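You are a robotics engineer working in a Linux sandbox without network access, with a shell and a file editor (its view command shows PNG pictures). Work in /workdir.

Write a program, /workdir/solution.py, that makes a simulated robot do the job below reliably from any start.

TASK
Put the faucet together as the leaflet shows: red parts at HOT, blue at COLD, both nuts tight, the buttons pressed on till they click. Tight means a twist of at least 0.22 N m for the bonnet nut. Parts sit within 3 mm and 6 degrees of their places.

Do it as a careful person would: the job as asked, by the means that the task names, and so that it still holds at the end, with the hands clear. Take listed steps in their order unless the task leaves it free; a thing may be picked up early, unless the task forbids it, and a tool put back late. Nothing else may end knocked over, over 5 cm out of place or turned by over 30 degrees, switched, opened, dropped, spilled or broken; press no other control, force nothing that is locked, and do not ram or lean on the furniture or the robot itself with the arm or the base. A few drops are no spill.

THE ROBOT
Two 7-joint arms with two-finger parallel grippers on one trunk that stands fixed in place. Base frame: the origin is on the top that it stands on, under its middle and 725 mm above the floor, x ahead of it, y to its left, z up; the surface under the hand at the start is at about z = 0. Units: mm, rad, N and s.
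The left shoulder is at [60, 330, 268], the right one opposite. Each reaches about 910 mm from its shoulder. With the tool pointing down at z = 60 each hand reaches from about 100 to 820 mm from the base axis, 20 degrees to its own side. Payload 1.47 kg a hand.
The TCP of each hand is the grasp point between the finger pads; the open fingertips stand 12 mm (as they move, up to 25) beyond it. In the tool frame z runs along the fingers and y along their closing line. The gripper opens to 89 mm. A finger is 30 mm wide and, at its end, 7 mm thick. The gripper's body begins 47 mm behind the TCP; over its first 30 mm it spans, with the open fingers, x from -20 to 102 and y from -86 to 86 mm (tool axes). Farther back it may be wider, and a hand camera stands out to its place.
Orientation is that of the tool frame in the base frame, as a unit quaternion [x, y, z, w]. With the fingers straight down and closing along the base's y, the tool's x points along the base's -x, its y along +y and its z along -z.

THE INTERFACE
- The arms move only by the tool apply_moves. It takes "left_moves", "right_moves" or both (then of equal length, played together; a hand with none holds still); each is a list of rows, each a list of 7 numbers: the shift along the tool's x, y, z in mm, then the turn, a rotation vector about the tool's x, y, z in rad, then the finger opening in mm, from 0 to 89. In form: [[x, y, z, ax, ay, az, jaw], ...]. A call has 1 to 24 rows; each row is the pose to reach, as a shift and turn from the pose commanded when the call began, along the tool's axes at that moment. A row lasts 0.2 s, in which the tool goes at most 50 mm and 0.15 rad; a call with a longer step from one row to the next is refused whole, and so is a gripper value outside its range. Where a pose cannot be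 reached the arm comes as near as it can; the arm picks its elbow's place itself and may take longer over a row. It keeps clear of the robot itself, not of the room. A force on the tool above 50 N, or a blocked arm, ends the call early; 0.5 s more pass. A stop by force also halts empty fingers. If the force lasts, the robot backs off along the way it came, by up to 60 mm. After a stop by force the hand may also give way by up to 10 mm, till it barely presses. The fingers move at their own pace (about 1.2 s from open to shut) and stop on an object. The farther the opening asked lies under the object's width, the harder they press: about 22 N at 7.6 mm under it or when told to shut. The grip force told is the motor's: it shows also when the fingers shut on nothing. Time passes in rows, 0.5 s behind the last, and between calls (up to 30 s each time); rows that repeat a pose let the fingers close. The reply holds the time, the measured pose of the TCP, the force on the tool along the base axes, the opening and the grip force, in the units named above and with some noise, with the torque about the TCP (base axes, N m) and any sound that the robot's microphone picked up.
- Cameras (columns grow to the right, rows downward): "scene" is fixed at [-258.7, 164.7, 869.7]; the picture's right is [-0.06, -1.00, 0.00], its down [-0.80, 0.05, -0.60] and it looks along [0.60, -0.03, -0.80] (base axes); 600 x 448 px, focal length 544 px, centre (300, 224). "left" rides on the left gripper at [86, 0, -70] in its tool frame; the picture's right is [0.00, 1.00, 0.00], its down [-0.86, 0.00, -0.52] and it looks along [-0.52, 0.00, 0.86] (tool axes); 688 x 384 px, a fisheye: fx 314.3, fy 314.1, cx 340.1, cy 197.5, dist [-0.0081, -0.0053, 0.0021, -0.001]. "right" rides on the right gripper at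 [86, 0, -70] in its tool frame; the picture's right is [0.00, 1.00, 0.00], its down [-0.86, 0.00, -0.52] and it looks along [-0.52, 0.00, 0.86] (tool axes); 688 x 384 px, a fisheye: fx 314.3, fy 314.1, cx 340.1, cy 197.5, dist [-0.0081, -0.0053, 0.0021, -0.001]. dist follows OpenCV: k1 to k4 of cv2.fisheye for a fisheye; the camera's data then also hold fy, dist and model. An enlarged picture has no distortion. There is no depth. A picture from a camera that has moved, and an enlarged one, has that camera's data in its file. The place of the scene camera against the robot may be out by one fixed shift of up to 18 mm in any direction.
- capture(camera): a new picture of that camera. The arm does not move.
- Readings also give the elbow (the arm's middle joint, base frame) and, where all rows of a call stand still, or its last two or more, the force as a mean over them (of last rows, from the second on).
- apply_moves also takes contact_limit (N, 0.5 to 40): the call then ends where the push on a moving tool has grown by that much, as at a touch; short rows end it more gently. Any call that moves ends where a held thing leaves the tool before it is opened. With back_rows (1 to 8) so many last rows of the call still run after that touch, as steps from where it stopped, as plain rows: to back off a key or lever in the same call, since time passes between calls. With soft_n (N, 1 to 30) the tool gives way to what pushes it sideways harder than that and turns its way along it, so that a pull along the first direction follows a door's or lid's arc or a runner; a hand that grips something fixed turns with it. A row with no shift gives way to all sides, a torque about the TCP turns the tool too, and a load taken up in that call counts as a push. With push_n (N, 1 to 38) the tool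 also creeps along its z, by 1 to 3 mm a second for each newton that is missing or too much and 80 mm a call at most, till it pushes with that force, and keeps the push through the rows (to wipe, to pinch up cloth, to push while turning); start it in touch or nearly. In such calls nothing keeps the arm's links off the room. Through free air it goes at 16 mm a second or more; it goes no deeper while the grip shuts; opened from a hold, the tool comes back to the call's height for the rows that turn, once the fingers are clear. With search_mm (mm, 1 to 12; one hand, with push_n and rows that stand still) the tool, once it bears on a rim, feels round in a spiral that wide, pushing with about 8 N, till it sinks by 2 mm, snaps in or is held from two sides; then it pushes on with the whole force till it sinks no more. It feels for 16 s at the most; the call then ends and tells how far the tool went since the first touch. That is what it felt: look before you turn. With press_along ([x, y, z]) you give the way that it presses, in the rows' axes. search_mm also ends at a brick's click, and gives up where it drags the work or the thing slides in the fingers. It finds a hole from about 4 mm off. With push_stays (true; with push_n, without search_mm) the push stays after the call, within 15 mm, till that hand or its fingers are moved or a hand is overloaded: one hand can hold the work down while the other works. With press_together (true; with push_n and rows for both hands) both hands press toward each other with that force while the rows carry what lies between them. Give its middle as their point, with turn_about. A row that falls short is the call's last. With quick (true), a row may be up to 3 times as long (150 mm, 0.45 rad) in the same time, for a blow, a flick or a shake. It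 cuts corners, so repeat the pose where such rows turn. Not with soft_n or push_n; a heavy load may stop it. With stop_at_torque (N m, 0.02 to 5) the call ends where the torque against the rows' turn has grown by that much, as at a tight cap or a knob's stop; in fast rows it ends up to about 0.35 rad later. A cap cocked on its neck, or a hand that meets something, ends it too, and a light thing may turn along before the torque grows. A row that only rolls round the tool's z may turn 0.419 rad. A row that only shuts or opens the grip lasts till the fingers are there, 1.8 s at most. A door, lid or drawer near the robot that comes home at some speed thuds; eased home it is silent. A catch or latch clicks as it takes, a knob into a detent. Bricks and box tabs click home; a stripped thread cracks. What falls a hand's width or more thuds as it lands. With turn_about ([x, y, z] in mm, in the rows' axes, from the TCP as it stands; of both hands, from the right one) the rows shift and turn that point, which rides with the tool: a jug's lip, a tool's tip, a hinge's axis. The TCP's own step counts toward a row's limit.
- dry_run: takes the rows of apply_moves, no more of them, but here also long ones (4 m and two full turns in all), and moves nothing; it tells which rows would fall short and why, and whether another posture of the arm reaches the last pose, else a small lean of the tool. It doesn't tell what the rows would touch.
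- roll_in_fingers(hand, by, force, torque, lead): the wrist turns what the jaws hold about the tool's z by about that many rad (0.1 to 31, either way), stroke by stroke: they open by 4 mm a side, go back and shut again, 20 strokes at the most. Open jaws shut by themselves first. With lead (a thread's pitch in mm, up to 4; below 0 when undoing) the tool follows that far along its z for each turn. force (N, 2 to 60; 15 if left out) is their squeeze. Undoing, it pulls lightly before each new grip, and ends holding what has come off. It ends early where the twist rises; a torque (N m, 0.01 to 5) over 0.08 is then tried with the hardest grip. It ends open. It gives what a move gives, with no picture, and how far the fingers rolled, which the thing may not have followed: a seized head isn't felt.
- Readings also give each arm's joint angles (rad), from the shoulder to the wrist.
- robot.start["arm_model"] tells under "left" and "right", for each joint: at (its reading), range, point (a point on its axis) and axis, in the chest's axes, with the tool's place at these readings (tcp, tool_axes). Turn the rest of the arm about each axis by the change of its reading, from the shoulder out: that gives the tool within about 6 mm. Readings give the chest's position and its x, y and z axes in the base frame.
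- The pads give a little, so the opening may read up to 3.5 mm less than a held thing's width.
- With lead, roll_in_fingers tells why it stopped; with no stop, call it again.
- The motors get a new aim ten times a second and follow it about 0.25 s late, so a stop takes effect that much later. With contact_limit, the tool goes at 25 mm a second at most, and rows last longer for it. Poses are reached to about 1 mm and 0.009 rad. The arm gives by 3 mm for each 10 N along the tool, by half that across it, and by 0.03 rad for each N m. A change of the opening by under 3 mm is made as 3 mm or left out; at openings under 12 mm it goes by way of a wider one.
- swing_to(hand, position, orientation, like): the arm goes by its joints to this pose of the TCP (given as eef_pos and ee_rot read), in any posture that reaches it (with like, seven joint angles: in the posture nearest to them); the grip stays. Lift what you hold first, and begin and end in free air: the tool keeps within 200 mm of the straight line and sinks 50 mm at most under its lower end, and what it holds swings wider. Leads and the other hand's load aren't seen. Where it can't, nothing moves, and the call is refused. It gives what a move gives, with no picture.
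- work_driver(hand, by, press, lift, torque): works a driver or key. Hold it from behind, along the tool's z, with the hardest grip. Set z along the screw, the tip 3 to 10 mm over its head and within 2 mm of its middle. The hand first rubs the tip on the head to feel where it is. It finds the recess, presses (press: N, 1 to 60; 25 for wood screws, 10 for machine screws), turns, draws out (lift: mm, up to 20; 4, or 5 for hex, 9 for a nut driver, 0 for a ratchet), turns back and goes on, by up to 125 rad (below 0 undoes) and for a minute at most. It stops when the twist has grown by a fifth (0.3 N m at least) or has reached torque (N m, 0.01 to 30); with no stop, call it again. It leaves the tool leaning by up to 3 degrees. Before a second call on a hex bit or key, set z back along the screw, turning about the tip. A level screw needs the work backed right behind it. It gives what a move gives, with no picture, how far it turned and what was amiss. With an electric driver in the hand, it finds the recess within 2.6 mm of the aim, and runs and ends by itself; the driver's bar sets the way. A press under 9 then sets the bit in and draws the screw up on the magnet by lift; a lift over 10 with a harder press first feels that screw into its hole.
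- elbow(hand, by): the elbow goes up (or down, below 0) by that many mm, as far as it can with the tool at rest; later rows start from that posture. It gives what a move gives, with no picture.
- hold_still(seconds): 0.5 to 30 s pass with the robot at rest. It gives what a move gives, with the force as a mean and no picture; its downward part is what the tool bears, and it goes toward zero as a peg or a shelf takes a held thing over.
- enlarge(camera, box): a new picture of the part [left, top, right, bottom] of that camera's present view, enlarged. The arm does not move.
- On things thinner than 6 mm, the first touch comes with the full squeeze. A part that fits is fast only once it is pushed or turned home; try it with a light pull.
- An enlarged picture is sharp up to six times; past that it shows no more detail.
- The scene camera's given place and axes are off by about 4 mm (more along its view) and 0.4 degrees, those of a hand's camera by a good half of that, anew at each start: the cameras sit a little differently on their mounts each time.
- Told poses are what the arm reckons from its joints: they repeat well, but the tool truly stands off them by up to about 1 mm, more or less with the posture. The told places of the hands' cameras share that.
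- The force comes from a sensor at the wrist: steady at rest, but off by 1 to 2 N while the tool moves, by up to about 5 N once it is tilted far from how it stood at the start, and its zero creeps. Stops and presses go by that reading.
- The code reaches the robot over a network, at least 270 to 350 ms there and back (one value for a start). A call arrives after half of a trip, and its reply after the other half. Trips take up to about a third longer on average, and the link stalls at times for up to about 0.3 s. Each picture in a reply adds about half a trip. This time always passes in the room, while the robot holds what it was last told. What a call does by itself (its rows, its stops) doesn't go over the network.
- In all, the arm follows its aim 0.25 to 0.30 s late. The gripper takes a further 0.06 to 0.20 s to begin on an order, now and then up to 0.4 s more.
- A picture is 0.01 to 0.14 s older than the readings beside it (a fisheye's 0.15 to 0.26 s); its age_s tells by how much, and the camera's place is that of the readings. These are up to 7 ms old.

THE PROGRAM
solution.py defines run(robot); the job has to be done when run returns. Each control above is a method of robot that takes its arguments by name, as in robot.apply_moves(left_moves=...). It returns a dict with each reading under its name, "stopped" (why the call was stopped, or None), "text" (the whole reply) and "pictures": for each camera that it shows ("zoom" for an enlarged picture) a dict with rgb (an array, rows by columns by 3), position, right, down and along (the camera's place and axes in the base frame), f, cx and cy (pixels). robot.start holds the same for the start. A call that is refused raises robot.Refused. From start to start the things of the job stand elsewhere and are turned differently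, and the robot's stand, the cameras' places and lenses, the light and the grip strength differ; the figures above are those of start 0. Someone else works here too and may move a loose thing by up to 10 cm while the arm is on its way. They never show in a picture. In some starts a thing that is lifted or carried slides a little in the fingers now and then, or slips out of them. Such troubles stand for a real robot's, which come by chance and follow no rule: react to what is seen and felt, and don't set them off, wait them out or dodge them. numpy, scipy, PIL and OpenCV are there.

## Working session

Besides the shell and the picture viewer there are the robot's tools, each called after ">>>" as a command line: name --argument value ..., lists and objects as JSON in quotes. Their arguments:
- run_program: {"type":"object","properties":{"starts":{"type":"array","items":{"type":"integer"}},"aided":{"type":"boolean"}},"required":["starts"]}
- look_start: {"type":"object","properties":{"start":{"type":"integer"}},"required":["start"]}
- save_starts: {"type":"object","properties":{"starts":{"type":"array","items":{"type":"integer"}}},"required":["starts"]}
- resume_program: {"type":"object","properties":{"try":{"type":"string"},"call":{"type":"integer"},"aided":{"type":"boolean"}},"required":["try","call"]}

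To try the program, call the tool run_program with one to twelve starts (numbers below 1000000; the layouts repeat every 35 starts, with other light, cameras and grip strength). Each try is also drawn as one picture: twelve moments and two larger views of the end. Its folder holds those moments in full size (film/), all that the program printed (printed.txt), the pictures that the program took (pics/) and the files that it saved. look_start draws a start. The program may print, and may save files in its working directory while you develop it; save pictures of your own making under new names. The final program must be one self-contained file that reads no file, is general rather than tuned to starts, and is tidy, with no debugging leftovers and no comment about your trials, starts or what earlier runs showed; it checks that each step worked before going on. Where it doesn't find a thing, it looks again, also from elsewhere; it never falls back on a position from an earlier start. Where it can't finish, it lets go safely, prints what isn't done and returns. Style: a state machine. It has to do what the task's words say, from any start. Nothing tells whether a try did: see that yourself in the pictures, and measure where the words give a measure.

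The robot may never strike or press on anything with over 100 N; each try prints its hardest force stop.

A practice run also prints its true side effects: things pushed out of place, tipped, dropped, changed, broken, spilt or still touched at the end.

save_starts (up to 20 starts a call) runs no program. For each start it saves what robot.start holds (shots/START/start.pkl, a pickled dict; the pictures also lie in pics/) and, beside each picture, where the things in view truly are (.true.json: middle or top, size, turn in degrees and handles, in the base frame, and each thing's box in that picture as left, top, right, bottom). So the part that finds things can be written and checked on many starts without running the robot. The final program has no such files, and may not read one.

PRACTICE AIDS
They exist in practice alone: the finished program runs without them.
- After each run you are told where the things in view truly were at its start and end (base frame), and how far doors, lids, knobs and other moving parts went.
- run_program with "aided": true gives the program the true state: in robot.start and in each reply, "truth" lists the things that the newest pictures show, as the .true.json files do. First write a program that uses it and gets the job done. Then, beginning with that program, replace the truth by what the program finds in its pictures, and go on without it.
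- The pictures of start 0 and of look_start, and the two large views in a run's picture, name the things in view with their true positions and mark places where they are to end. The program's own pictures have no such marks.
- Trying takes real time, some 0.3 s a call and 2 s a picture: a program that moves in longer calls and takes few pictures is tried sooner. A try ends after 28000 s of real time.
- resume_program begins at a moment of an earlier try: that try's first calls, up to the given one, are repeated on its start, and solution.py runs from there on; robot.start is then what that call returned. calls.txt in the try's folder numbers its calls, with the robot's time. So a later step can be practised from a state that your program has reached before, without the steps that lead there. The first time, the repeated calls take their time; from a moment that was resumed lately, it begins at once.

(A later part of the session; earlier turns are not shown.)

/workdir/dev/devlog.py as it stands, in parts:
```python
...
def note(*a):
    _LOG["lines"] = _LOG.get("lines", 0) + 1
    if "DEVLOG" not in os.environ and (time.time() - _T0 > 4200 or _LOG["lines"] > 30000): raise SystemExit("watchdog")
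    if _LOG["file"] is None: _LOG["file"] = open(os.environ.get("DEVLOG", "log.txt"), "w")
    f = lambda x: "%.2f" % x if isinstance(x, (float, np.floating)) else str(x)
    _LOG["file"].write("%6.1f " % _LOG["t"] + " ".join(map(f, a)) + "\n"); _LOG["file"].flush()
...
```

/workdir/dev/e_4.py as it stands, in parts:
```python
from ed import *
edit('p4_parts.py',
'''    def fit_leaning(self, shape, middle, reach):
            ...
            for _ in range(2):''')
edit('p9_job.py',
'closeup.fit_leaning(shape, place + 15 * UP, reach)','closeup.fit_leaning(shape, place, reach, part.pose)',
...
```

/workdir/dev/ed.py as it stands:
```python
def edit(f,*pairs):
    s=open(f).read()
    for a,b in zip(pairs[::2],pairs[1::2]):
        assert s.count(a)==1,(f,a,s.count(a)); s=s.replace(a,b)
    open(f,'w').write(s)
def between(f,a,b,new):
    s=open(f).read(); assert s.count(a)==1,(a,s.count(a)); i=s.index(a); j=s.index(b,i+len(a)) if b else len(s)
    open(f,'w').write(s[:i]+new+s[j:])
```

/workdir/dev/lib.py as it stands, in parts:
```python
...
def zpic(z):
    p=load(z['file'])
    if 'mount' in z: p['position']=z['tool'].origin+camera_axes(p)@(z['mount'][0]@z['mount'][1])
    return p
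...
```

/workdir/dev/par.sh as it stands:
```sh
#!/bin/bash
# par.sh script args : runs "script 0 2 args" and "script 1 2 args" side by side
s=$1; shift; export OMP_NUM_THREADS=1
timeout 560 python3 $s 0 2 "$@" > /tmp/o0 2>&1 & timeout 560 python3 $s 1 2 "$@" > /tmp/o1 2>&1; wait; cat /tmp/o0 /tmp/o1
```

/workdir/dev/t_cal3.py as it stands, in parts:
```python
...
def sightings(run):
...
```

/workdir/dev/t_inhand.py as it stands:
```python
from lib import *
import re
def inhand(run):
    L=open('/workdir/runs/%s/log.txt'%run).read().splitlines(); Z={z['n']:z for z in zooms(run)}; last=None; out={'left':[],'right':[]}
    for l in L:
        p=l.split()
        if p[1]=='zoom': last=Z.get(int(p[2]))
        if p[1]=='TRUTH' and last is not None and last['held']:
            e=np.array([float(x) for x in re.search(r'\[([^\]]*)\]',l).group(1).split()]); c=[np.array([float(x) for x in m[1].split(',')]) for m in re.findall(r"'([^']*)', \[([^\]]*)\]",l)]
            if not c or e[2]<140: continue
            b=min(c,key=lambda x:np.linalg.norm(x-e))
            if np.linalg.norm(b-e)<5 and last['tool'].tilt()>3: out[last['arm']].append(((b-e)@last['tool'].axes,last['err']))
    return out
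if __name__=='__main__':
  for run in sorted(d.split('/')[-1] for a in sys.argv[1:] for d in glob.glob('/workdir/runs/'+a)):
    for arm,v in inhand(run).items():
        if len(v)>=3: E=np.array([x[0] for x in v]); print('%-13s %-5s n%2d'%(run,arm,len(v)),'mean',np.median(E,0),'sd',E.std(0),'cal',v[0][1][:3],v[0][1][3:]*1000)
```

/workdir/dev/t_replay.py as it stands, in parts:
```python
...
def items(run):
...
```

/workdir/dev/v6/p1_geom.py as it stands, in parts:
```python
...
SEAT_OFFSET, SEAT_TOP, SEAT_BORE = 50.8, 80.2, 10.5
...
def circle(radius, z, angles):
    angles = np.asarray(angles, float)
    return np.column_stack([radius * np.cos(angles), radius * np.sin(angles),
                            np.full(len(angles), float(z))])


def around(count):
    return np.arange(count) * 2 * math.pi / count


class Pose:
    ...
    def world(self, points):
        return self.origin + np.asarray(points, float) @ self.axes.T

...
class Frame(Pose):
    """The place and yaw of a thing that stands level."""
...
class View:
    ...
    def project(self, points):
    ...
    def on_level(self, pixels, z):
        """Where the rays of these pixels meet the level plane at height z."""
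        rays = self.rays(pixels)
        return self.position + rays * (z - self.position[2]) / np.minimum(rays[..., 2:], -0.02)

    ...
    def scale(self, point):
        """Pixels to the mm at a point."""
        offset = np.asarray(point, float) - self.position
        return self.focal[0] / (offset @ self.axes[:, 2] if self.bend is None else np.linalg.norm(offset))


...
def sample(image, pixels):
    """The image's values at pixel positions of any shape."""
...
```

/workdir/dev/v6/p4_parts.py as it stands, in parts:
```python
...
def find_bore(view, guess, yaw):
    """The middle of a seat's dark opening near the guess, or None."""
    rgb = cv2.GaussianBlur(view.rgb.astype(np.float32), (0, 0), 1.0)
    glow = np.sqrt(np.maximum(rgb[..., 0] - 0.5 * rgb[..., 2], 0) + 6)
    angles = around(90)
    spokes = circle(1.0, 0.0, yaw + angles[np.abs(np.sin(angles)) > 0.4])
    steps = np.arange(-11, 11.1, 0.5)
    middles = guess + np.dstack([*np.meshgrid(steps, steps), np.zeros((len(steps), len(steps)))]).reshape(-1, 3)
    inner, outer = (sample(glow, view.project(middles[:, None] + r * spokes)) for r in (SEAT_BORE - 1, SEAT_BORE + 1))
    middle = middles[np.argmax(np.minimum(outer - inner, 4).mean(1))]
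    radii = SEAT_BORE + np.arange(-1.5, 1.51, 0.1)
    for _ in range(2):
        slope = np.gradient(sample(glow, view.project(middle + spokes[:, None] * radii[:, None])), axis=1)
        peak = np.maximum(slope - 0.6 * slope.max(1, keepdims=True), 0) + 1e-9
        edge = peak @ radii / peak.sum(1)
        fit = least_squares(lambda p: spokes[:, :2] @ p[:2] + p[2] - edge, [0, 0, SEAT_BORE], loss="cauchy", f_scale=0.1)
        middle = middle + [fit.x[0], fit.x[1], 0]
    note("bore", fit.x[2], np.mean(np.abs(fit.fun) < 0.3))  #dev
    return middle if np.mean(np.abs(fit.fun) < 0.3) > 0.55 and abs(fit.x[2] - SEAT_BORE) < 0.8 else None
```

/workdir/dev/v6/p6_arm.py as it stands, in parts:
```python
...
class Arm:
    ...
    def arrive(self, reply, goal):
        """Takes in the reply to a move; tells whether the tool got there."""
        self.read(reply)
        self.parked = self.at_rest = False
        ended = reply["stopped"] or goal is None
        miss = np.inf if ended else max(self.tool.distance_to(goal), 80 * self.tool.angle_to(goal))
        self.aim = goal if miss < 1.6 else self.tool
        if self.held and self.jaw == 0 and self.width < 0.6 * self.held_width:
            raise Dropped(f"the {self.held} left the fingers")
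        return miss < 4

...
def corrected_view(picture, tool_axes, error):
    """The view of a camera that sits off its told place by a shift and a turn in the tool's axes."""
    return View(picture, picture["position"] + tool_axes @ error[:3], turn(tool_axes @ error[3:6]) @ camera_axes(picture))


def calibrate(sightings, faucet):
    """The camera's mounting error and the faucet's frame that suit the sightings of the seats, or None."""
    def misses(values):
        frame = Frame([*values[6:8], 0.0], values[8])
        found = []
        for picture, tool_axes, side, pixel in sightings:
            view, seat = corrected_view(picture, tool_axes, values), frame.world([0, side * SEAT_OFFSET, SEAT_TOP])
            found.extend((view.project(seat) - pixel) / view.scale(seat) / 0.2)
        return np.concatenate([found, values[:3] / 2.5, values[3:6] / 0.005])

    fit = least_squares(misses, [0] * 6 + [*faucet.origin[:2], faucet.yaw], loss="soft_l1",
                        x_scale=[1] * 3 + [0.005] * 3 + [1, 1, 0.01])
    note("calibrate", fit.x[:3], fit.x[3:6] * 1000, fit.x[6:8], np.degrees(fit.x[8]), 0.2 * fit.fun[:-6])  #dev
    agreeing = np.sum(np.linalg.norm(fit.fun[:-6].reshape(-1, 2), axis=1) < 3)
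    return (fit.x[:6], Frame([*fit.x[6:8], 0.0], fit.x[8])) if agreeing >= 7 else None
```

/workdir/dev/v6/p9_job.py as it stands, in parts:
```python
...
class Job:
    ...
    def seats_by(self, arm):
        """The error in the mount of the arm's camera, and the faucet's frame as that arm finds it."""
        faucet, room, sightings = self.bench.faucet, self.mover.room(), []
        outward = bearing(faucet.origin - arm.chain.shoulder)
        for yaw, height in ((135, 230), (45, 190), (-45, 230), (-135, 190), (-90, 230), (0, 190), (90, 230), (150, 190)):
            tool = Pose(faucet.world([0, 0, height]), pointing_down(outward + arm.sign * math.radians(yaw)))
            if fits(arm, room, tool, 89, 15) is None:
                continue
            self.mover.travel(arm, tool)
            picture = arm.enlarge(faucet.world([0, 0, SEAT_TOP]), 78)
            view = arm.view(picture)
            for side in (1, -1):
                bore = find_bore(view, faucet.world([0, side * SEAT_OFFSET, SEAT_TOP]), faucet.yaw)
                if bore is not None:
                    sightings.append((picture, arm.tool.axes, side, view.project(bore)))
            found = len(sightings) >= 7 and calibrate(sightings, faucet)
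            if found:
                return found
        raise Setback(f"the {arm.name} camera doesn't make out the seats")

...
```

View /workdir/pics/z.png

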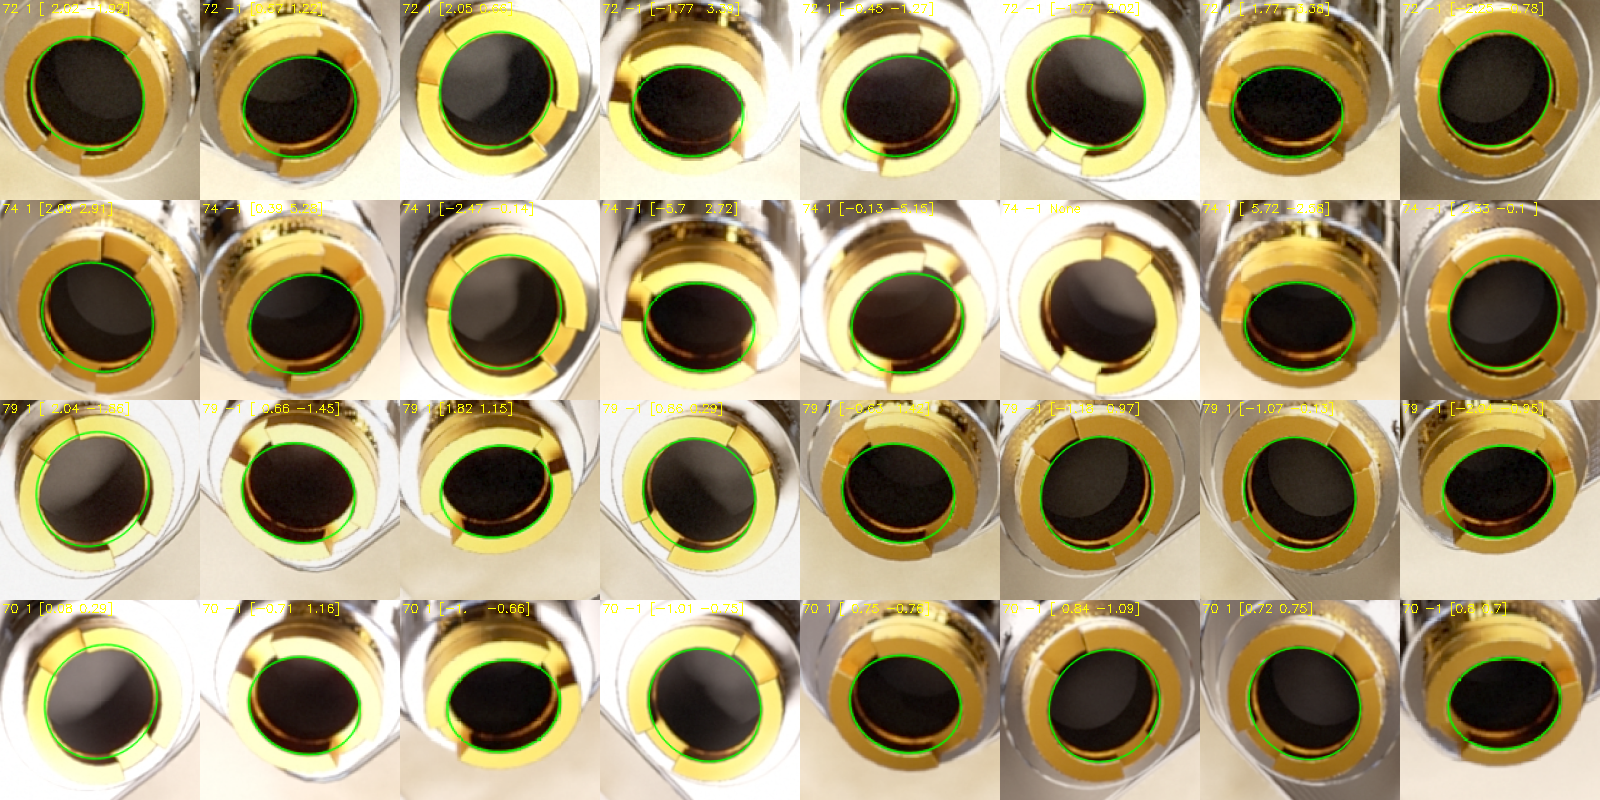

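```bash
cd /workdir/dev; cat > t_cal4.py <<'E'
from t_cal3 import *
from t_inhand import inhand
def bore2(view, guess, yaw, width=1.3):
    rgb = cv2.GaussianBlur(view.rgb.astype(np.float32), (0, 0), 1.0)
    glow = np.sqrt(np.maximum(rgb[..., 0] - 0.5 * rgb[..., 2], 0) + 6)
    if width:
        n=2*int(width*view.scale(guess)/2)+1
        glow=cv2.morphologyEx(glow,cv2.MORPH_OPEN,cv2.getStructuringElement(cv2.MORPH_ELLIPSE,(n,n)))
    angles = around(90)
    spokes = circle(1.0, 0.0, yaw + angles[np.abs(np.sin(angles)) > 0.4])
    steps = np.arange(-11, 11.1, 0.5)
    middles = guess + np.dstack([*np.meshgrid(steps, steps), np.zeros((len(steps), len(steps)))]).reshape(-1, 3)
    inner, outer = (sample(glow, view.project(middles[:, None] + r * spokes)) for r in (SEAT_BORE - 1, SEAT_BORE + 1))
    middle = middles[np.argmax(np.minimum(outer - inner, 4).mean(1))]
    radii = SEAT_BORE + np.arange(-1.5, 1.51, 0.1)
    for _ in range(2):
        slope = np.gradient(sample(glow, view.project(middle + spokes[:, None] * radii[:, None])), axis=1)
        peak = np.maximum(slope - 0.6 * slope.max(1, keepdims=True), 0) + 1e-9
        edge = peak @ radii / peak.sum(1)
        fit = least_squares(lambda p: spokes[:, :2] @ p[:2] + p[2] - edge, [0, 0, SEAT_BORE], loss="cauchy", f_scale=0.1)
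        middle = middle + [fit.x[0], fit.x[1], 0]
    return (middle,fit.x[2],np.mean(np.abs(fit.fun) < 0.3)) if np.mean(np.abs(fit.fun) < 0.3) > 0.55 and abs(fit.x[2] - SEAT_BORE) < 0.8 else None
def cal(sightings, faucet,loss='soft_l1',sr=.005,st=2.5):
    def misses(values):
        frame = Frame([*values[6:8], 0.0], values[8]); found = []
        for picture, tool_axes, side, pixel in sightings:
            view, seat = corrected_view(picture, tool_axes, values), frame.world([0, side * SEAT_OFFSET, SEAT_TOP])
            found.extend((view.project(seat) - pixel) / view.scale(seat) / 0.2)
        return np.concatenate([found, values[:3] / st, values[3:6] / sr])
    fit = least_squares(misses, [0] * 6 + [*faucet.origin[:2], faucet.yaw], loss=loss,x_scale=[1] * 3 + [0.005] * 3 + [1, 1, 0.01])
    return fit.x,.2*fit.fun[:-6]
def shift(z,old,new,depth=25):
    """how the in-hand position moves (tool axes) when the calibration changes"""
    a,b=(corrected_view(zpic(z),z['tool'].axes,e) for e in(old,new)); p=z['tool'].world([0,0,depth]); return (b.on_level(a.project(p),p[2])-p)@z['tool'].axes
if __name__=='__main__':
  R=[]
  for run in sorted(d.split('/')[-1] for a in sys.argv[3:] for d in glob.glob('/workdir/runs/'+a))[int(sys.argv[1])::int(sys.argv[2])]:
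    ih=inhand(run)
    for arm,(zs,F) in sightings(run).items():
        line='%-12s %-5s'%(run,arm)
        for w in(0,1.3):
            S=[];rad=[]
            for z in zs:
                pic=zpic(z); v=corrected_view(pic,z['tool'].axes,np.zeros(6))
                for side in(1,-1):
                    b=bore2(v,F.world([0,side*SEAT_OFFSET,SEAT_TOP]),F.yaw,w)
                    if b is not None: S.append((pic,z['tool'].axes,side,v.project(b[0]))); rad.append(b[1])
            x,res=cal(S,F); line+=' | n%d max %.2f rms %.2f t%s r%s'%(len(S),np.abs(res).max(),res.std(),x[:3].round(1),(x[3:6]*1000).round(0))
            if len(ih[arm])>=3: E=np.median([e[0] for e in ih[arm]],0); line+=' ih%s'%(E-shift(zs[0],ih[arm][0][1],x))[:2].round(1)
        print(line,flush=True)
E
./par.sh t_cal4.py '017_*' '018_*'
```

```text
017_start35  left  | n8 max 0.11 rms 0.06 t[ 1.1 -3.4 -3.4] r[-3.  0.  1.] | n8 max 0.11 rms 0.06 t[ 1.1 -3.4 -3.4] r[-3. -0.  1.]
017_start35  right | n8 max 0.08 rms 0.05 t[ 1.4  0.8 -3.6] r[-2.  2. -0.] | n8 max 0.09 rms 0.05 t[ 1.4  0.7 -3.5] r[-2.  1. -0.]
017_start37  left  | n8 max 0.84 rms 0.25 t[ 1.4 -1.3  1.4] r[3. 0. 0.] | n8 max 0.17 rms 0.09 t[ 1.4 -1.6  1.4] r[2. 0. 0.]
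017_start37  right | n7 max 0.39 rms 0.19 t[-5.5  0.6  1.7] r[ 0.  8. -0.] | n8 max 0.29 rms 0.13 t[-4.4  0.6  2.1] r[ 1.  3. -0.]
017_start39  left  | n8 max 0.21 rms 0.12 t[ 0.5  0.6 -3.1] r[ 3. -1. -0.] | n8 max 0.21 rms 0.12 t[ 0.5  0.5 -3.1] r[ 3. -1. -0.]
017_start39  right | n8 max 0.63 rms 0.19 t[-2.2 -2.2  1.8] r[5. 1. 1.] ih[-0.2 -0.2] | n8 max 0.19 rms 0.12 t[-1.8 -2.5  1.9] r[ 4. -1.  1.] ih[-0.5 -0. ]
017_start42  left  | n8 max 0.39 rms 0.22 t[-4.3 -1.8  4.8] r[-3.  3.  0.] ih[0.2 0.7] | n8 max 0.17 rms 0.08 t[-3.8 -1.3  4.9] r[-0.  2.  0.] ih[-0.1  0.4]
017_start42  right | n7 max 0.56 rms 0.21 t[-3.4 -1.2  0.8] r[-3.  8.  0.] ih[0.2 0.3] | n8 max 0.20 rms 0.09 t[-2.7 -0.9  1. ] r[-1.  6.  0.] ih[-0.2  0.2]
017_start45  left  | n8 max 0.28 rms 0.09 t[-2.8  1.1  3. ] r[-1.  5. -0.] | n10 max 0.11 rms 0.05 t[-1.8  0.8  3.4] r[-2.  0. -0.]
017_start45  right | n8 max 0.24 rms 0.11 t[ 1.5 -0.7  0.2] r[ 0. -3.  0.] ih[ 0.5 -0.1] | n8 max 0.22 rms 0.09 t[ 1.6 -0.8  0.3] r[-0. -3.  0.] ih[ 0.5 -0.1]
017_start47  left  | n8 max 0.33 rms 0.13 t[-1.8  2.6 -1.5] r[ 1. -1. -1.] ih[ 0.  -0.4] | n8 max 0.36 rms 0.14 t[-1.8  2.6 -1.5] r[ 0. -1. -1.] ih[ 0.  -0.3]
017_start47  right | n8 max 0.13 rms 0.06 t[-0.9  0.3  4.1] r[-2.  4. -0.] ih[-0.1  0.5] | n8 max 0.06 rms 0.04 t[0.3 0.2 4.3] r[-2. -1. -0.] ih[-0.6  0.5]
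018_start70  left  | n7 max 0.11 rms 0.05 t[-2.7  0.4 -1.1] r[ 4. -6. -0.] ih[0.1 0. ] | n8 max 0.10 rms 0.05 t[-2.6  0.3 -1. ] r[ 4. -6. -0.] ih[0.1 0.1]
018_start70  right | n8 max 0.71 rms 0.25 t[ 0.8 -0.6 -0.2] r[-0.  1.  0.] ih[-1.2 -0.2] | n8 max 0.15 rms 0.10 t[ 0.7 -0.5 -0.4] r[1. 2. 0.] ih[-1.1 -0.3]
018_start72  left  | n8 max 0.78 rms 0.23 t[-1.8 -0.6  0.2] r[2. 0. 0.] | n8 max 0.15 rms 0.06 t[-1.8 -0.9  0.3] r[-0.  0.  0.]
018_start72  right | n8 max 0.61 rms 0.30 t[-5.8  2.9  5.2] r[ 7. 16. -1.] ih[ 2.1 -0.7] | n8 max 0.18 rms 0.08 t[-6.5  2.5  5. ] r[ 4. 20. -1.] ih[ 2.3 -0.5]
018_start74  left  | n8 max 0.61 rms 0.21 t[0.9 1.  2.5] r[-2.  6. -0.] | n10 max 0.17 rms 0.07 t[1.2 0.9 2.6] r[-2.  5. -0.]
018_start74  right | n7 max 0.16 rms 0.09 t[-1.5 -0.2  4.7] r[-0. 15.  0.] ih[ 1.2 -0.4] | n8 max 0.41 rms 0.12 t[ 1.  -0.3  5.7] r[-0.  3.  0.] ih[-0.3 -0.3]
018_start76  left  | n8 max 0.21 rms 0.09 t[-1.2  1.6 -2.9] r[-1.  2. -1.] ih[-0.1 -0.2] | n8 max 0.22 rms 0.10 t[-1.2  1.7 -2.9] r[-1.  2. -1.] ih[-0.1 -0.2]
018_start76  right | n8 max 0.15 rms 0.09 t[ 3.6  2.3 -4.1] r[ 2. -1. -1.] ih[-0.6  0.2] | n8 max 0.14 rms 0.09 t[ 3.6  2.3 -4.1] r[ 2. -1. -1.] ih[-0.6  0.2]
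018_start78  left  | n8 max 0.63 rms 0.21 t[-2.4  3.3  2.3] r[ 2.  6. -1.] ih[ 0.2 -0.7] | n8 max 0.13 rms 0.08 t[-1.2  3.3  2.7] r[ 2.  1. -1.] ih[-0.6 -0.7]
018_start78  right | n7 max 0.38 rms 0.13 t[ 0.6 -1.2  1.2] r[-2.  1.  0.] | n8 max 0.17 rms 0.08 t[ 0.7 -1.   1.1] r[-1.  2.  0.]
018_start80  left  | n8 max 0.10 rms 0.05 t[-1.3 -4.6  1.4] r[ 5. -1.  1.] | n8 max 0.10 rms 0.05 t[-1.2 -4.7  1.4] r[ 4. -1.  1.]
018_start80  right | n8 max 0.15 rms 0.09 t[ 1.6  2.3 -1.1] r[ 2.  2. -1.] ih[0.2 0.2] | n8 max 0.15 rms 0.08 t[ 1.6  2.4 -1. ] r[ 2.  2. -1.] ih[0.2 0.2]
017_start36  left  | n8 max 0.16 rms 0.09 t[ 1.7 -0.3 -0.8] r[-1. -1.  0.] | n8 max 0.16 rms 0.08 t[ 1.8 -0.3 -0.8] r[-1. -1.  0.]
017_start36  right | n8 max 0.59 rms 0.20 t[-0.5 -1.9  2.3] r[3. 3. 1.] ih[-0.4  0.5] | n8 max 0.12 rms 0.06 t[ 0.3 -1.8  2.5] r[ 4. -0.  1.] ih[-0.9  0.5]
017_start38  left  | n8 max 0.68 rms 0.32 t[-0.8 -0.2  4.3] r[8. 6. 0.] | n8 max 0.87 rms 0.27 t[ 0.1 -0.5  4.6] r[6. 3. 0.]
017_start38  right | n7 max 0.25 rms 0.11 t[ 0.9 -0.   1.7] r[-1.  1. -0.] ih[ 0.  -0.1] | n8 max 0.21 rms 0.12 t[ 1.2 -0.2  1.9] r[-2.  0. -0.] ih[-0.2  0. ]
017_start40  left  | n8 max 0.74 rms 0.28 t[-2.9 -0.2  3.9] r[ 5. -1.  0.] | n8 max 0.56 rms 0.23 t[-2.3 -0.4  4.1] r[ 4. -4.  0.]
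017_start40  right | n9 max 0.66 rms 0.26 t[-1.7 -1.9  1.7] r[ 2. -2.  1.] ih[-0.  0.] | n10 max 0.56 rms 0.16 t[-1.3 -1.9  1.5] r[ 2. -2.  1.] ih[-0.1 -0.1]
017_start44  left  | n7 max 0.41 rms 0.14 t[ 2.  -0.2  1.3] r[-2. -0.  0.] | n7 max 0.13 rms 0.07 t[ 2.  -0.1  1.3] r[-1.  0.  0.]
017_start44  right | n8 max 0.39 rms 0.19 t[-2.3 -0.1  4.1] r[-10.   6.  -0.] ih[0.7 0.5] | n8 max 0.14 rms 0.07 t[-2.1  0.5  4. ] r[-7.  6. -0.] ih[0.6 0.3]
017_start46  left  | n8 max 0.75 rms 0.24 t[-0.7  0.6  1.2] r[-1.  3. -0.] | n8 max 0.24 rms 0.09 t[-0.7  0.8  1.1] r[ 0.  3. -0.]
017_start46  right | n8 max 0.80 rms 0.26 t[ 1.  -2.7 -2.4] r[-2. -2.  1.] | n8 max 0.13 rms 0.07 t[ 1.1 -2.6 -2.5] r[-1. -2.  1.]
017_start52  left  | n8 max 0.14 rms 0.07 t[ 1.3 -1.  -5.4] r[-2.  3.  0.] | n8 max 0.13 rms 0.07 t[ 1.4 -1.1 -5.3] r[-2.  3.  0.]
017_start52  right | n8 max 0.56 rms 0.21 t[-3.7 -0.7  1.9] r[-7.  0.  0.] | n8 max 0.16 rms 0.08 t[-3.6 -0.2  1.8] r[-4.  1.  0.]
018_start71  left  | n8 max 0.19 rms 0.11 t[0.  3.1 0.3] r[-2.  1. -1.] | n8 max 0.19 rms 0.09 t[0.1 3.1 0.2] r[-2.  1. -1.]
018_start71  right | n7 max 0.21 rms 0.10 t[-1.   0.6  2. ] r[-3. -2. -0.] ih[0.2 0.2] | n8 max 0.12 rms 0.06 t[-0.9  0.8  2.1] r[-1. -2. -0.] ih[0.1 0.1]
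018_start73  left  | n8 max 0.73 rms 0.27 t[-0.2  3.   2.3] r[ 5.  2. -1.] | n7 max 0.13 rms 0.07 t[0.2 2.8 2.3] r[ 3.  1. -1.]
018_start73  right | n8 max 0.12 rms 0.06 t[ 1.4 -0.3 -3.3] r[ 3. -3.  0.] ih[-0.1 -0.2] | n8 max 0.13 rms 0.06 t[ 1.5 -0.2 -3.3] r[ 3. -3.  0.] ih[-0.2 -0.2]
018_start75  left  | n9 max 0.63 rms 0.23 t[-6.   1.1  0.8] r[ 0.  4. -0.] | n8 max 0.09 rms 0.05 t[-4.5  1.1  1.2] r[-1. -2. -0.]
018_start75  right | n8 max 0.31 rms 0.12 t[-2.2  1.9  1. ] r[-1.  3. -1.] ih[ 0. -0.] | n8 max 0.18 rms 0.07 t[-1.8  2.3  1. ] r[ 2.  1. -1.] ih[-0.2 -0.3]
018_start77  left  | n9 max 0.53 rms 0.23 t[ 0.5 -0.4  3.6] r[-4. -0.  0.] ih[ 0.2 -0.1] | n9 max 0.22 rms 0.10 t[ 0.7 -0.1  3.1] r[-3.  1. -0.] ih[ 0.3 -0.3]
018_start77  right | n7 max 0.20 rms 0.08 t[ 0.9 -0.6 -0.5] r[-1.  3.  0.] ih[ 0.2 -1.1] | n8 max 0.23 rms 0.08 t[ 0.9 -0.5 -0.4] r[-1.  3.  0.] ih[ 0.2 -1.1]
018_start79  left  | n7 max 0.13 rms 0.07 t[ 0.2 -3.1  1. ] r[-2.  0.  1.] ih[0.3 0.3] | n8 max 0.14 rms 0.07 t[ 0.2 -3.1  1. ] r[-2.  0.  1.] ih[0.3 0.3]
018_start79  right | n8 max 0.94 rms 0.28 t[-0.5 -0.7 -1.9] r[-7. -1.  0.] | n8 max 0.11 rms 0.06 t[-0.4 -0.6 -1.9] r[-6. -1.  0.]
018_start81  left  | n8 max 0.11 rms 0.06 t[ 1.   2.5 -1.3] r[ 1. -1. -1.] ih[ 0.1 -0.6] | n8 max 0.11 rms 0.07 t[ 1.   2.5 -1.3] r[ 0. -1. -1.] ih[ 0.1 -0.6]
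018_start81  right | n8 max 0.37 rms 0.21 t[-3.4  0.8  2.5] r[-4.  2. -0.] | n7 max 0.08 rms 0.04 t[-3.   1.2  2.5] r[-1.  1. -0.]
```

```bash
cd /workdir/dev; cat > t_cal5.py <<'E'
from t_cal4 import *
def cal2(sightings, faucet,sr=.003,st=2.3,sd=.15):
    def misses(values):
        frame = Frame([*values[6:8], 0.0], values[8]); found = []
        for picture, tool_axes, side, pixel in sightings:
            view, seat = corrected_view(picture, tool_axes, values), frame.world([0, side * SEAT_OFFSET, SEAT_TOP])
            found.append((view.project(seat) - pixel) / view.scale(seat))
        return np.array(found)
    x=np.array([0] * 6 + [*faucet.origin[:2], faucet.yaw],float); w=np.ones((len(sightings),1))
    for _ in range(4):
        x=least_squares(lambda v:np.concatenate([(w*misses(v)).ravel()/sd,v[:3]/st,v[3:6]/sr]),x,x_scale=[1] * 3 + [0.005] * 3 + [1, 1, 0.01]).x
        w=1/np.sqrt(1+np.sum(misses(x)**2,1,keepdims=True)/.3**2)
    return x,misses(x)
if __name__=='__main__':
  D=[]
  for run in sorted(d.split('/')[-1] for a in sys.argv[3:] for d in glob.glob('/workdir/runs/'+a))[int(sys.argv[1])::int(sys.argv[2])]:
    ih=inhand(run)
    for arm,(zs,F) in sightings(run).items():
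        if len(ih[arm])<5: continue
        line='%-12s %-5s'%(run,arm); S=[]
        for z in zs:
            pic=zpic(z); v=corrected_view(pic,z['tool'].axes,np.zeros(6))
            for side in(1,-1):
                b=bore2(v,F.world([0,side*SEAT_OFFSET,SEAT_TOP]),F.yaw)
                if b is not None: S.append((pic,z['tool'].axes,side,v.project(b[0])))
        E=np.mean([e[0] for e in ih[arm]],0); line+=' was%s'%E[:2].round(1); row=[E[:2]]
        for sr,sd in((.005,.15),(.003,.15),(.003,.25),(.0015,.25)):
            x,res=cal2(S,F,sr=sr,sd=sd); e=(E-shift(zs[0],ih[arm][0][1],x))[:2]; row.append(e)
            line+=' | %.2f ry%3.0f ih%s'%(np.abs(res).max(),x[4]*1000,e.round(1))
        print(line,flush=True); D.append(row)
  D=np.array(D); print('mean',D.mean(0).round(2).tolist(),'\nrms',np.sqrt((D**2).mean(0)).round(2).tolist())
E
./par.sh t_cal5.py '017_*' '018_*'
```

```text
017_start39  right was[ 0.4 -0.1] | 0.20 ry -1 ih[-0.4 -0.1] | 0.25 ry -0 ih[-0.3  0.1] | 0.27 ry -0 ih[-0.3  0.2] | 0.32 ry -0 ih[-0.2  0.3]
017_start42  left  was[-0.1  0.5] | 0.18 ry  2 ih[-0.2  0.5] | 0.18 ry  2 ih[-0.3  0.5] | 0.22 ry  1 ih[-0.3  0.4] | 0.22 ry  0 ih[-0.4  0.4]
017_start45  right was[ 0.7 -0.1] | 0.20 ry -4 ih[ 0.5 -0.1] | 0.24 ry -2 ih[ 0.7 -0.1] | 0.30 ry -1 ih[ 0.9 -0.1] | 0.33 ry -0 ih[ 1.  -0.1]
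017_start47  left  was[ 0.1 -0.3] | 0.38 ry -1 ih[ 0.  -0.3] | 0.36 ry -1 ih[ 0.1 -0.3] | 0.36 ry -1 ih[ 0.  -0.2] | 0.34 ry -0 ih[ 0.1 -0.2]
017_start47  right was[-0.2  0.5] | 0.06 ry -1 ih[-0.7  0.6] | 0.07 ry -1 ih[-0.6  0.6] | 0.12 ry  0 ih[-0.5  0.5] | 0.14 ry  0 ih[-0.5  0.4]
018_start70  left  was[-0.2  0.1] | 0.09 ry -6 ih[-0.3  0.1] | 0.13 ry -5 ih[-0.1  0.2] | 0.19 ry -3 ih[0.  0.4] | 0.28 ry -1 ih[0.2 0.5]
018_start72  right was[ 2.2 -0.6] | 0.41 ry 15 ih[ 1.7 -0.5] | 0.92 ry  6 ih[ 0.6 -0.3] | 1.29 ry  2 ih[ 0. -0.] | 1.37 ry  0 ih[-0.1  0.1]
018_start74  right was[ 1.3 -0.4] | 0.39 ry  4 ih[-0.1 -0.3] | 0.50 ry  2 ih[-0.4 -0.3] | 0.55 ry  2 ih[-0.4 -0.3] | 0.61 ry  1 ih[-0.5 -0.3]
018_start76  right was[-0.6  0.2] | 0.15 ry -1 ih[-0.6  0.2] | 0.15 ry -0 ih[-0.5  0.3] | 0.20 ry  0 ih[-0.5  0.4] | 0.20 ry  0 ih[-0.5  0.4]
018_start78  left  was[ 0.3 -0.6] | 0.13 ry  1 ih[-0.3 -0.5] | 0.14 ry  1 ih[-0.3 -0.5] | 0.16 ry  0 ih[-0.3 -0.4] | 0.17 ry  0 ih[-0.4 -0.3]
018_start80  right was[0.1 0.1] | 0.14 ry  2 ih[0.1 0.1] | 0.15 ry  2 ih[0.1 0.1] | 0.17 ry  1 ih[-0.   0.2] | 0.18 ry  0 ih[-0.1  0.3]
mean [[0.36, -0.06], [-0.01, -0.03], [-0.11, 0.02], [-0.12, 0.09], [-0.13, 0.13]] 
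rms [[0.83, 0.39], [0.64, 0.36], [0.42, 0.33], [0.39, 0.31], [0.44, 0.34]]
017_start36  right was[-0.9  0.5] | 0.12 ry -0 ih[-1.   0.4] | 0.11 ry -0 ih[-1.1  0.5] | 0.13 ry -0 ih[-1.   0.6] | 0.17 ry -0 ih[-1.   0.7]
017_start38  right was[-0.2 -0.2] | 0.21 ry  0 ih[-0.4 -0. ] | 0.22 ry  0 ih[-0.4 -0.1] | 0.23 ry  0 ih[-0.4 -0.2] | 0.23 ry  0 ih[-0.4 -0.2]
017_start40  right was[-0.1  0.2] | 0.60 ry -2 ih[-0.2  0.1] | 0.61 ry -2 ih[-0.1  0.1] | 0.64 ry -1 ih[-0.   0.2] | 0.65 ry -0 ih[0.1 0.3]
017_start44  right was[0.6 0.5] | 0.14 ry  6 ih[0.5 0.2] | 0.18 ry  5 ih[0.3 0. ] | 0.27 ry  3 ih[ 0.2 -0.2] | 0.36 ry  1 ih[ 0.  -0.4]
018_start71  right was[0.1 0.1] | 0.12 ry -2 ih[-0.   0.1] | 0.12 ry -1 ih[0.1 0. ] | 0.13 ry -1 ih[ 0.2 -0. ] | 0.13 ry -0 ih[ 0.2 -0.1]
018_start73  right was[-0.1 -0.1] | 0.13 ry -4 ih[-0.2 -0.1] | 0.14 ry -2 ih[-0. -0.] | 0.16 ry -1 ih[0.  0.1] | 0.18 ry -0 ih[0.2 0.2]
018_start75  right was[-0.3 -0.2] | 0.17 ry  1 ih[-0.3 -0.3] | 0.18 ry  1 ih[-0.3 -0.2] | 0.21 ry  0 ih[-0.4 -0.1] | 0.22 ry  0 ih[-0.4 -0.1]
018_start77  left  was[-0.  -0.1] | 0.23 ry  1 ih[ 0.1 -0.2] | 0.23 ry  1 ih[ 0.1 -0.3] | 0.29 ry  1 ih[ 0.2 -0.4] | 0.33 ry  0 ih[ 0.2 -0.5]
018_start79  left  was[0.1 0.2] | 0.14 ry  0 ih[0.1 0.2] | 0.15 ry  0 ih[0.1 0.1] | 0.17 ry  0 ih[ 0.1 -0. ] | 0.18 ry  0 ih[ 0.1 -0. ]
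018_start81  left  was[-0.2 -0.4] | 0.11 ry -1 ih[-0.2 -0.4] | 0.12 ry -1 ih[-0.2 -0.4] | 0.13 ry -1 ih[-0.1 -0.3] | 0.13 ry -0 ih[-0.1 -0.3]
mean [[-0.09, 0.05], [-0.16, -0.02], [-0.15, -0.03], [-0.12, -0.04], [-0.12, -0.04]] 
rms [[0.38, 0.29], [0.42, 0.22], [0.41, 0.23], [0.39, 0.26], [0.4, 0.34]]
```

```bash
cd /workdir/dev; export OMP_NUM_THREADS=1; python3 - <<'E'
from ed import *
between('p6_arm.py','def calibrate(sightings, faucet):',None,'''def calibrate(sightings, faucet):
    """The camera's mounting error and the faucet's frame that suit the sightings of the seats, or None."""
    def misses(values):
        frame, found = Frame([*values[6:8], 0.0], values[8]), []
        for picture, tool_axes, side, pixel in sightings:
            view = corrected_view(picture, tool_axes, values)
            seat = frame.world([0, side * SEAT_OFFSET, SEAT_TOP])
            found.append((view.project(seat) - pixel) / view.scale(seat))
        return np.array(found)

    def costs(values, trust):
        return np.concatenate([(trust * misses(values)).ravel() / 0.22, values[:3] / 2.3, values[3:6] / 0.003])

    fit, trust = np.array([0.0] * 6 + [*faucet.origin[:2], faucet.yaw]), 1.0
    for _ in range(4):
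        fit = least_squares(costs, fit, args=(trust,), x_scale=[1] * 3 + [0.005] * 3 + [1, 1, 0.01]).x
        errors = np.linalg.norm(misses(fit), axis=1, keepdims=True)
        trust = 1 / np.hypot(1, errors / 0.3)
    note("calibrate", fit[:3], fit[3:6] * 1000, fit[6:8], np.degrees(fit[8]), errors.ravel())  #dev
    return (fit[:6], Frame([*fit[6:8], 0.0], fit[8])) if np.sum(errors < 0.6) >= 7 else None


''')
edit('p4_parts.py','''    """The middle of a seat's dark opening near the guess, or None."""''','''    """The middle of a seat's dark opening near the guess, or None; thin bright lines inside it don't count."""''',
'''    angles = around(90)
    spokes''','''    brush = cv2.getStructuringElement(cv2.MORPH_ELLIPSE, (2 * int(0.65 * view.scale(guess)) + 1,) * 2)
    glow = cv2.morphologyEx(glow, cv2.MORPH_OPEN, brush)
    angles = around(90)
    spokes''')
edit('p9_job.py',"        for yaw, height in ((135, 230), (45, 190), (-45, 230), (-135, 190), (-90, 230), (0, 190), (90, 230), (150, 190)):\n",
"        for yaw, height in zip((135, 45, -45, -135, -90, 0, 90, 150), 2 * (230, 165, 165, 230)):\n")
edit('p6_arm.py','''        if self.held and self.jaw == 0 and self.width < 0.6 * self.held_width:
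''','''        if self.held and self.jaw == 0 and (
                self.width < 0.6 * self.held_width or "left the tool" in (reply["stopped"] or "")):
''')
E
grep -h "left the tool" /workdir/runs/01[2-8]*/log.txt | cut -c1-260 | head -20;  grep -h -A8 "left the tool" /workdir/runs/018_start75/log.txt | cut -c1-200
```

```text
 128.7    -> [272.9 131.6 272.1] yaw -85.1 w 0.00 f [-0.2, 0.4, 0.2] Tz -0.01 q3 0.00 stopped (left hand): the held thing left the tool; the commanded pose is now the measured one ['heard: thud']
 549.9    -> [ 713.5 -292.   112. ] yaw -52.4 w 23.70 f [0.2, -0.9, -0.2] Tz 0.00 q3 0.06 stopped (right hand): the held thing left the tool; the commanded pose is now the measured one ['heard: thud']
 127.7    -> [ 214.1 -217.5  257.9] yaw -40.7 w 0.00 f [-0.2, 0.2, -0.8] Tz -0.01 q3 0.08 stopped in row 5 (left hand): the held thing left the tool; the commanded pose is now the measured one ["left joints allow a turn about the tool's z of: [3.84, -2.443]", 
 586.1    -> [571.2  62.6 159.3] yaw 38.2 w 0.00 f [0.0, -0.7, -0.4] Tz -0.01 q3 -0.01 stopped (left hand): the held thing left the tool; the commanded pose is now the measured one ['heard: thud']
 296.5    -> [ 86.8 121.1  92.3] yaw 90.0 w 1.60 f [-0.3, -0.1, -0.3] Tz -0.02 q3 0.07 stopped in row 5 (right hand): the held thing left the tool; the commanded pose is now the measured one ["right joints allow a turn about the tool's z of: [3.142, -3.142]"]
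 467.1    -> [409.3  26.7 164.9] yaw 57.2 w 20.40 f [-3.5, 3.1, 0.5] Tz 0.02 q3 0.03 stopped (right hand): the held thing left the tool; the commanded pose is now the measured one 
  90.9    -> [ 314.3 -177.9  135.8] yaw 160.9 w 0.00 f [0.1, -0.4, -0.3] Tz 0.00 q3 -0.02 stopped in row 5 (right hand): the held thing left the tool; the commanded pose is now the measured one ["right joints allow a turn about the tool's z of: [6.109, -1.571]
 556.8    -> [ 479.3 -155.1  160.1] yaw -34.2 w 17.60 f [0.7, -0.4, -0.2] Tz -0.02 q3 0.06 stopped in row 3 (right hand): the held thing left the tool; the commanded pose is now the measured one ["right joints allow a turn about the tool's z of: [1.92, -4.014]
 517.6    -> [ 426.6 -354.7  122.6] yaw -22.6 w 16.90 f [0.2, -0.4, 0.1] Tz 0.01 q3 0.03 stopped (right hand): the held thing left the tool; the commanded pose is now the measured one 
 354.4    -> [ 332.1 -466.3   92.4] yaw -30.0 w 1.60 f [-0.9, 0.1, -0.2] Tz -0.01 q3 -0.02 stopped in row 5 (right hand): the held thing left the tool; the commanded pose is now the measured one 
 108.4    -> [481.9 365.8 136. ] yaw -16.9 w 0.00 f [0.1, 0.1, 0.3] Tz -0.01 q3 0.09 stopped in row 5 (left hand): the held thing left the tool; the commanded pose is now the measured one 
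 849.3    -> [ 398.1 -131.8   31.2] yaw 140.7 w 30.80 f [0.4, 1.4, 4.7] Tz 0.00 q3 0.08 stopped in row 1 (left hand): the held thing left the tool; the commanded pose is now the measured one 
 354.1    -> [ 437.  -307.3   92.3] yaw -15.1 w 27.90 f [0.1, 0.5, -0.1] Tz 0.00 q3 -0.00 stopped in row 5 (right hand): the held thing left the tool; the commanded pose is now the measured one 
 354.1    -> [ 437.  -307.3   92.3] yaw -15.1 w 27.90 f [0.1, 0.5, -0.1] Tz 0.00 q3 -0.00 stopped in row 5 (right hand): the held thing left the tool; the commanded pose is now the measured one 
 354.1 STATE insert nut at COLD
 354.1 swing right [ 410.31 -155.87  221.2 ] [45.03  0.24]
 356.0    -> [ 410.3 -155.9  222.2] yaw 45.2 w 0.00 f [0.0, 0.3, -0.4] Tz 0.00 q3 0.01  
 356.0 SETBACK the nut left the fingers
 356.0 STATE check nut at COLD
 356.0 TRUTH expected [ 410.55 -155.99   79.75] yaw -135.0 [('blue cartridge', [411.0, -157.0, 91.0], -45.0, 0)]
 356.0 move right [ 410.31 -155.87  221.2 ] 27 {}
 357.9    -> [ 410.3 -156.2  221.7] yaw 45.0 w 26.80 f [0.2, 0.3, -0.1] Tz 0.01 q3 0.01  
```

```bash
cd /workdir/runs; f=$(grep -l "849.3    -> \[ 398.1" 01[2-8]*/log.txt); echo $f; grep -B10 -A8 "849.3    -> \[ 398.1" $f | sed 's/\["\(right\|left\) joints.*//' | cut -c1-210
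```

```text
017_start44/log.txt
 835.2 swing left [335.85 281.38 460.  ] [268.09   0.  ]
 838.0    -> [336.1 281.2 460.6] yaw 267.9 w 88.70 f [-0.2, 0.0, 0.4] Tz 0.00 q3 0.01  
 838.0 swing left [ 392.01 -126.8    83.71] [142.33   5.  ]
 840.6    -> [ 391.9 -127.3   83.5] yaw 142.2 w 88.70 f [0.1, -0.1, 0.3] Tz 0.00 q3 0.05  
 841.9    -> [ 391.9 -127.1   84.2] yaw 142.3 w 88.70 f [0.2, 0.0, 0.3] Tz 0.00 q3 0.05  
 841.9 zoom 79 left [ 403.84 -135.94    6.06]
 841.9 locate rod [[ 402.3 -135.4    4.9] tilt 86 yaw 50.5 sup 0.91 fill 0.53 alone 1.00]
 841.9 move left [ 392.92 -127.64   17.74] 89 {'contact_limit': 6}
 847.1    -> [ 392.7 -128.3   18.3] yaw 140.6 w 88.70 f [-0.4, 0.0, 0.4] Tz 0.00 q3 0.06  
 847.1 move left [ 392.92 -127.64   17.74] 0 {}
 849.3    -> [ 398.1 -131.8   31.2] yaw 140.7 w 30.80 f [0.4, 1.4, 4.7] Tz 0.00 q3 0.08 stopped in row 1 (left hand): the held thing left the tool; the commanded pose is now the measured one 
 849.3 move left [ 398.1 -131.8   31.2] 89.00 {}
 852.1    -> [ 399.2 -131.8   32.3] yaw 140.9 w 88.70 f [-0.2, 0.0, 0.3] Tz 0.00 q3 0.08  
 852.1 move left [ 371.36 -109.85   77.53] 89.00 {}
 853.4    -> [ 370.3 -109.5   74.6] yaw 140.5 w 88.70 f [-0.3, 0.1, 1.1] Tz 0.00 q3 0.10  
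 853.4 SETBACK the fingers didn't close on the rod
 853.4 STATE recover rod at the middle
 853.4 move left [ 370.3  -109.5   113.74] 89.00 {}
 854.6    -> [ 370.1 -109.3  114.4] yaw 140.5 w 88.70 f [-0.3, -0.1, 0.2] Tz 0.00 q3 0.11  
```

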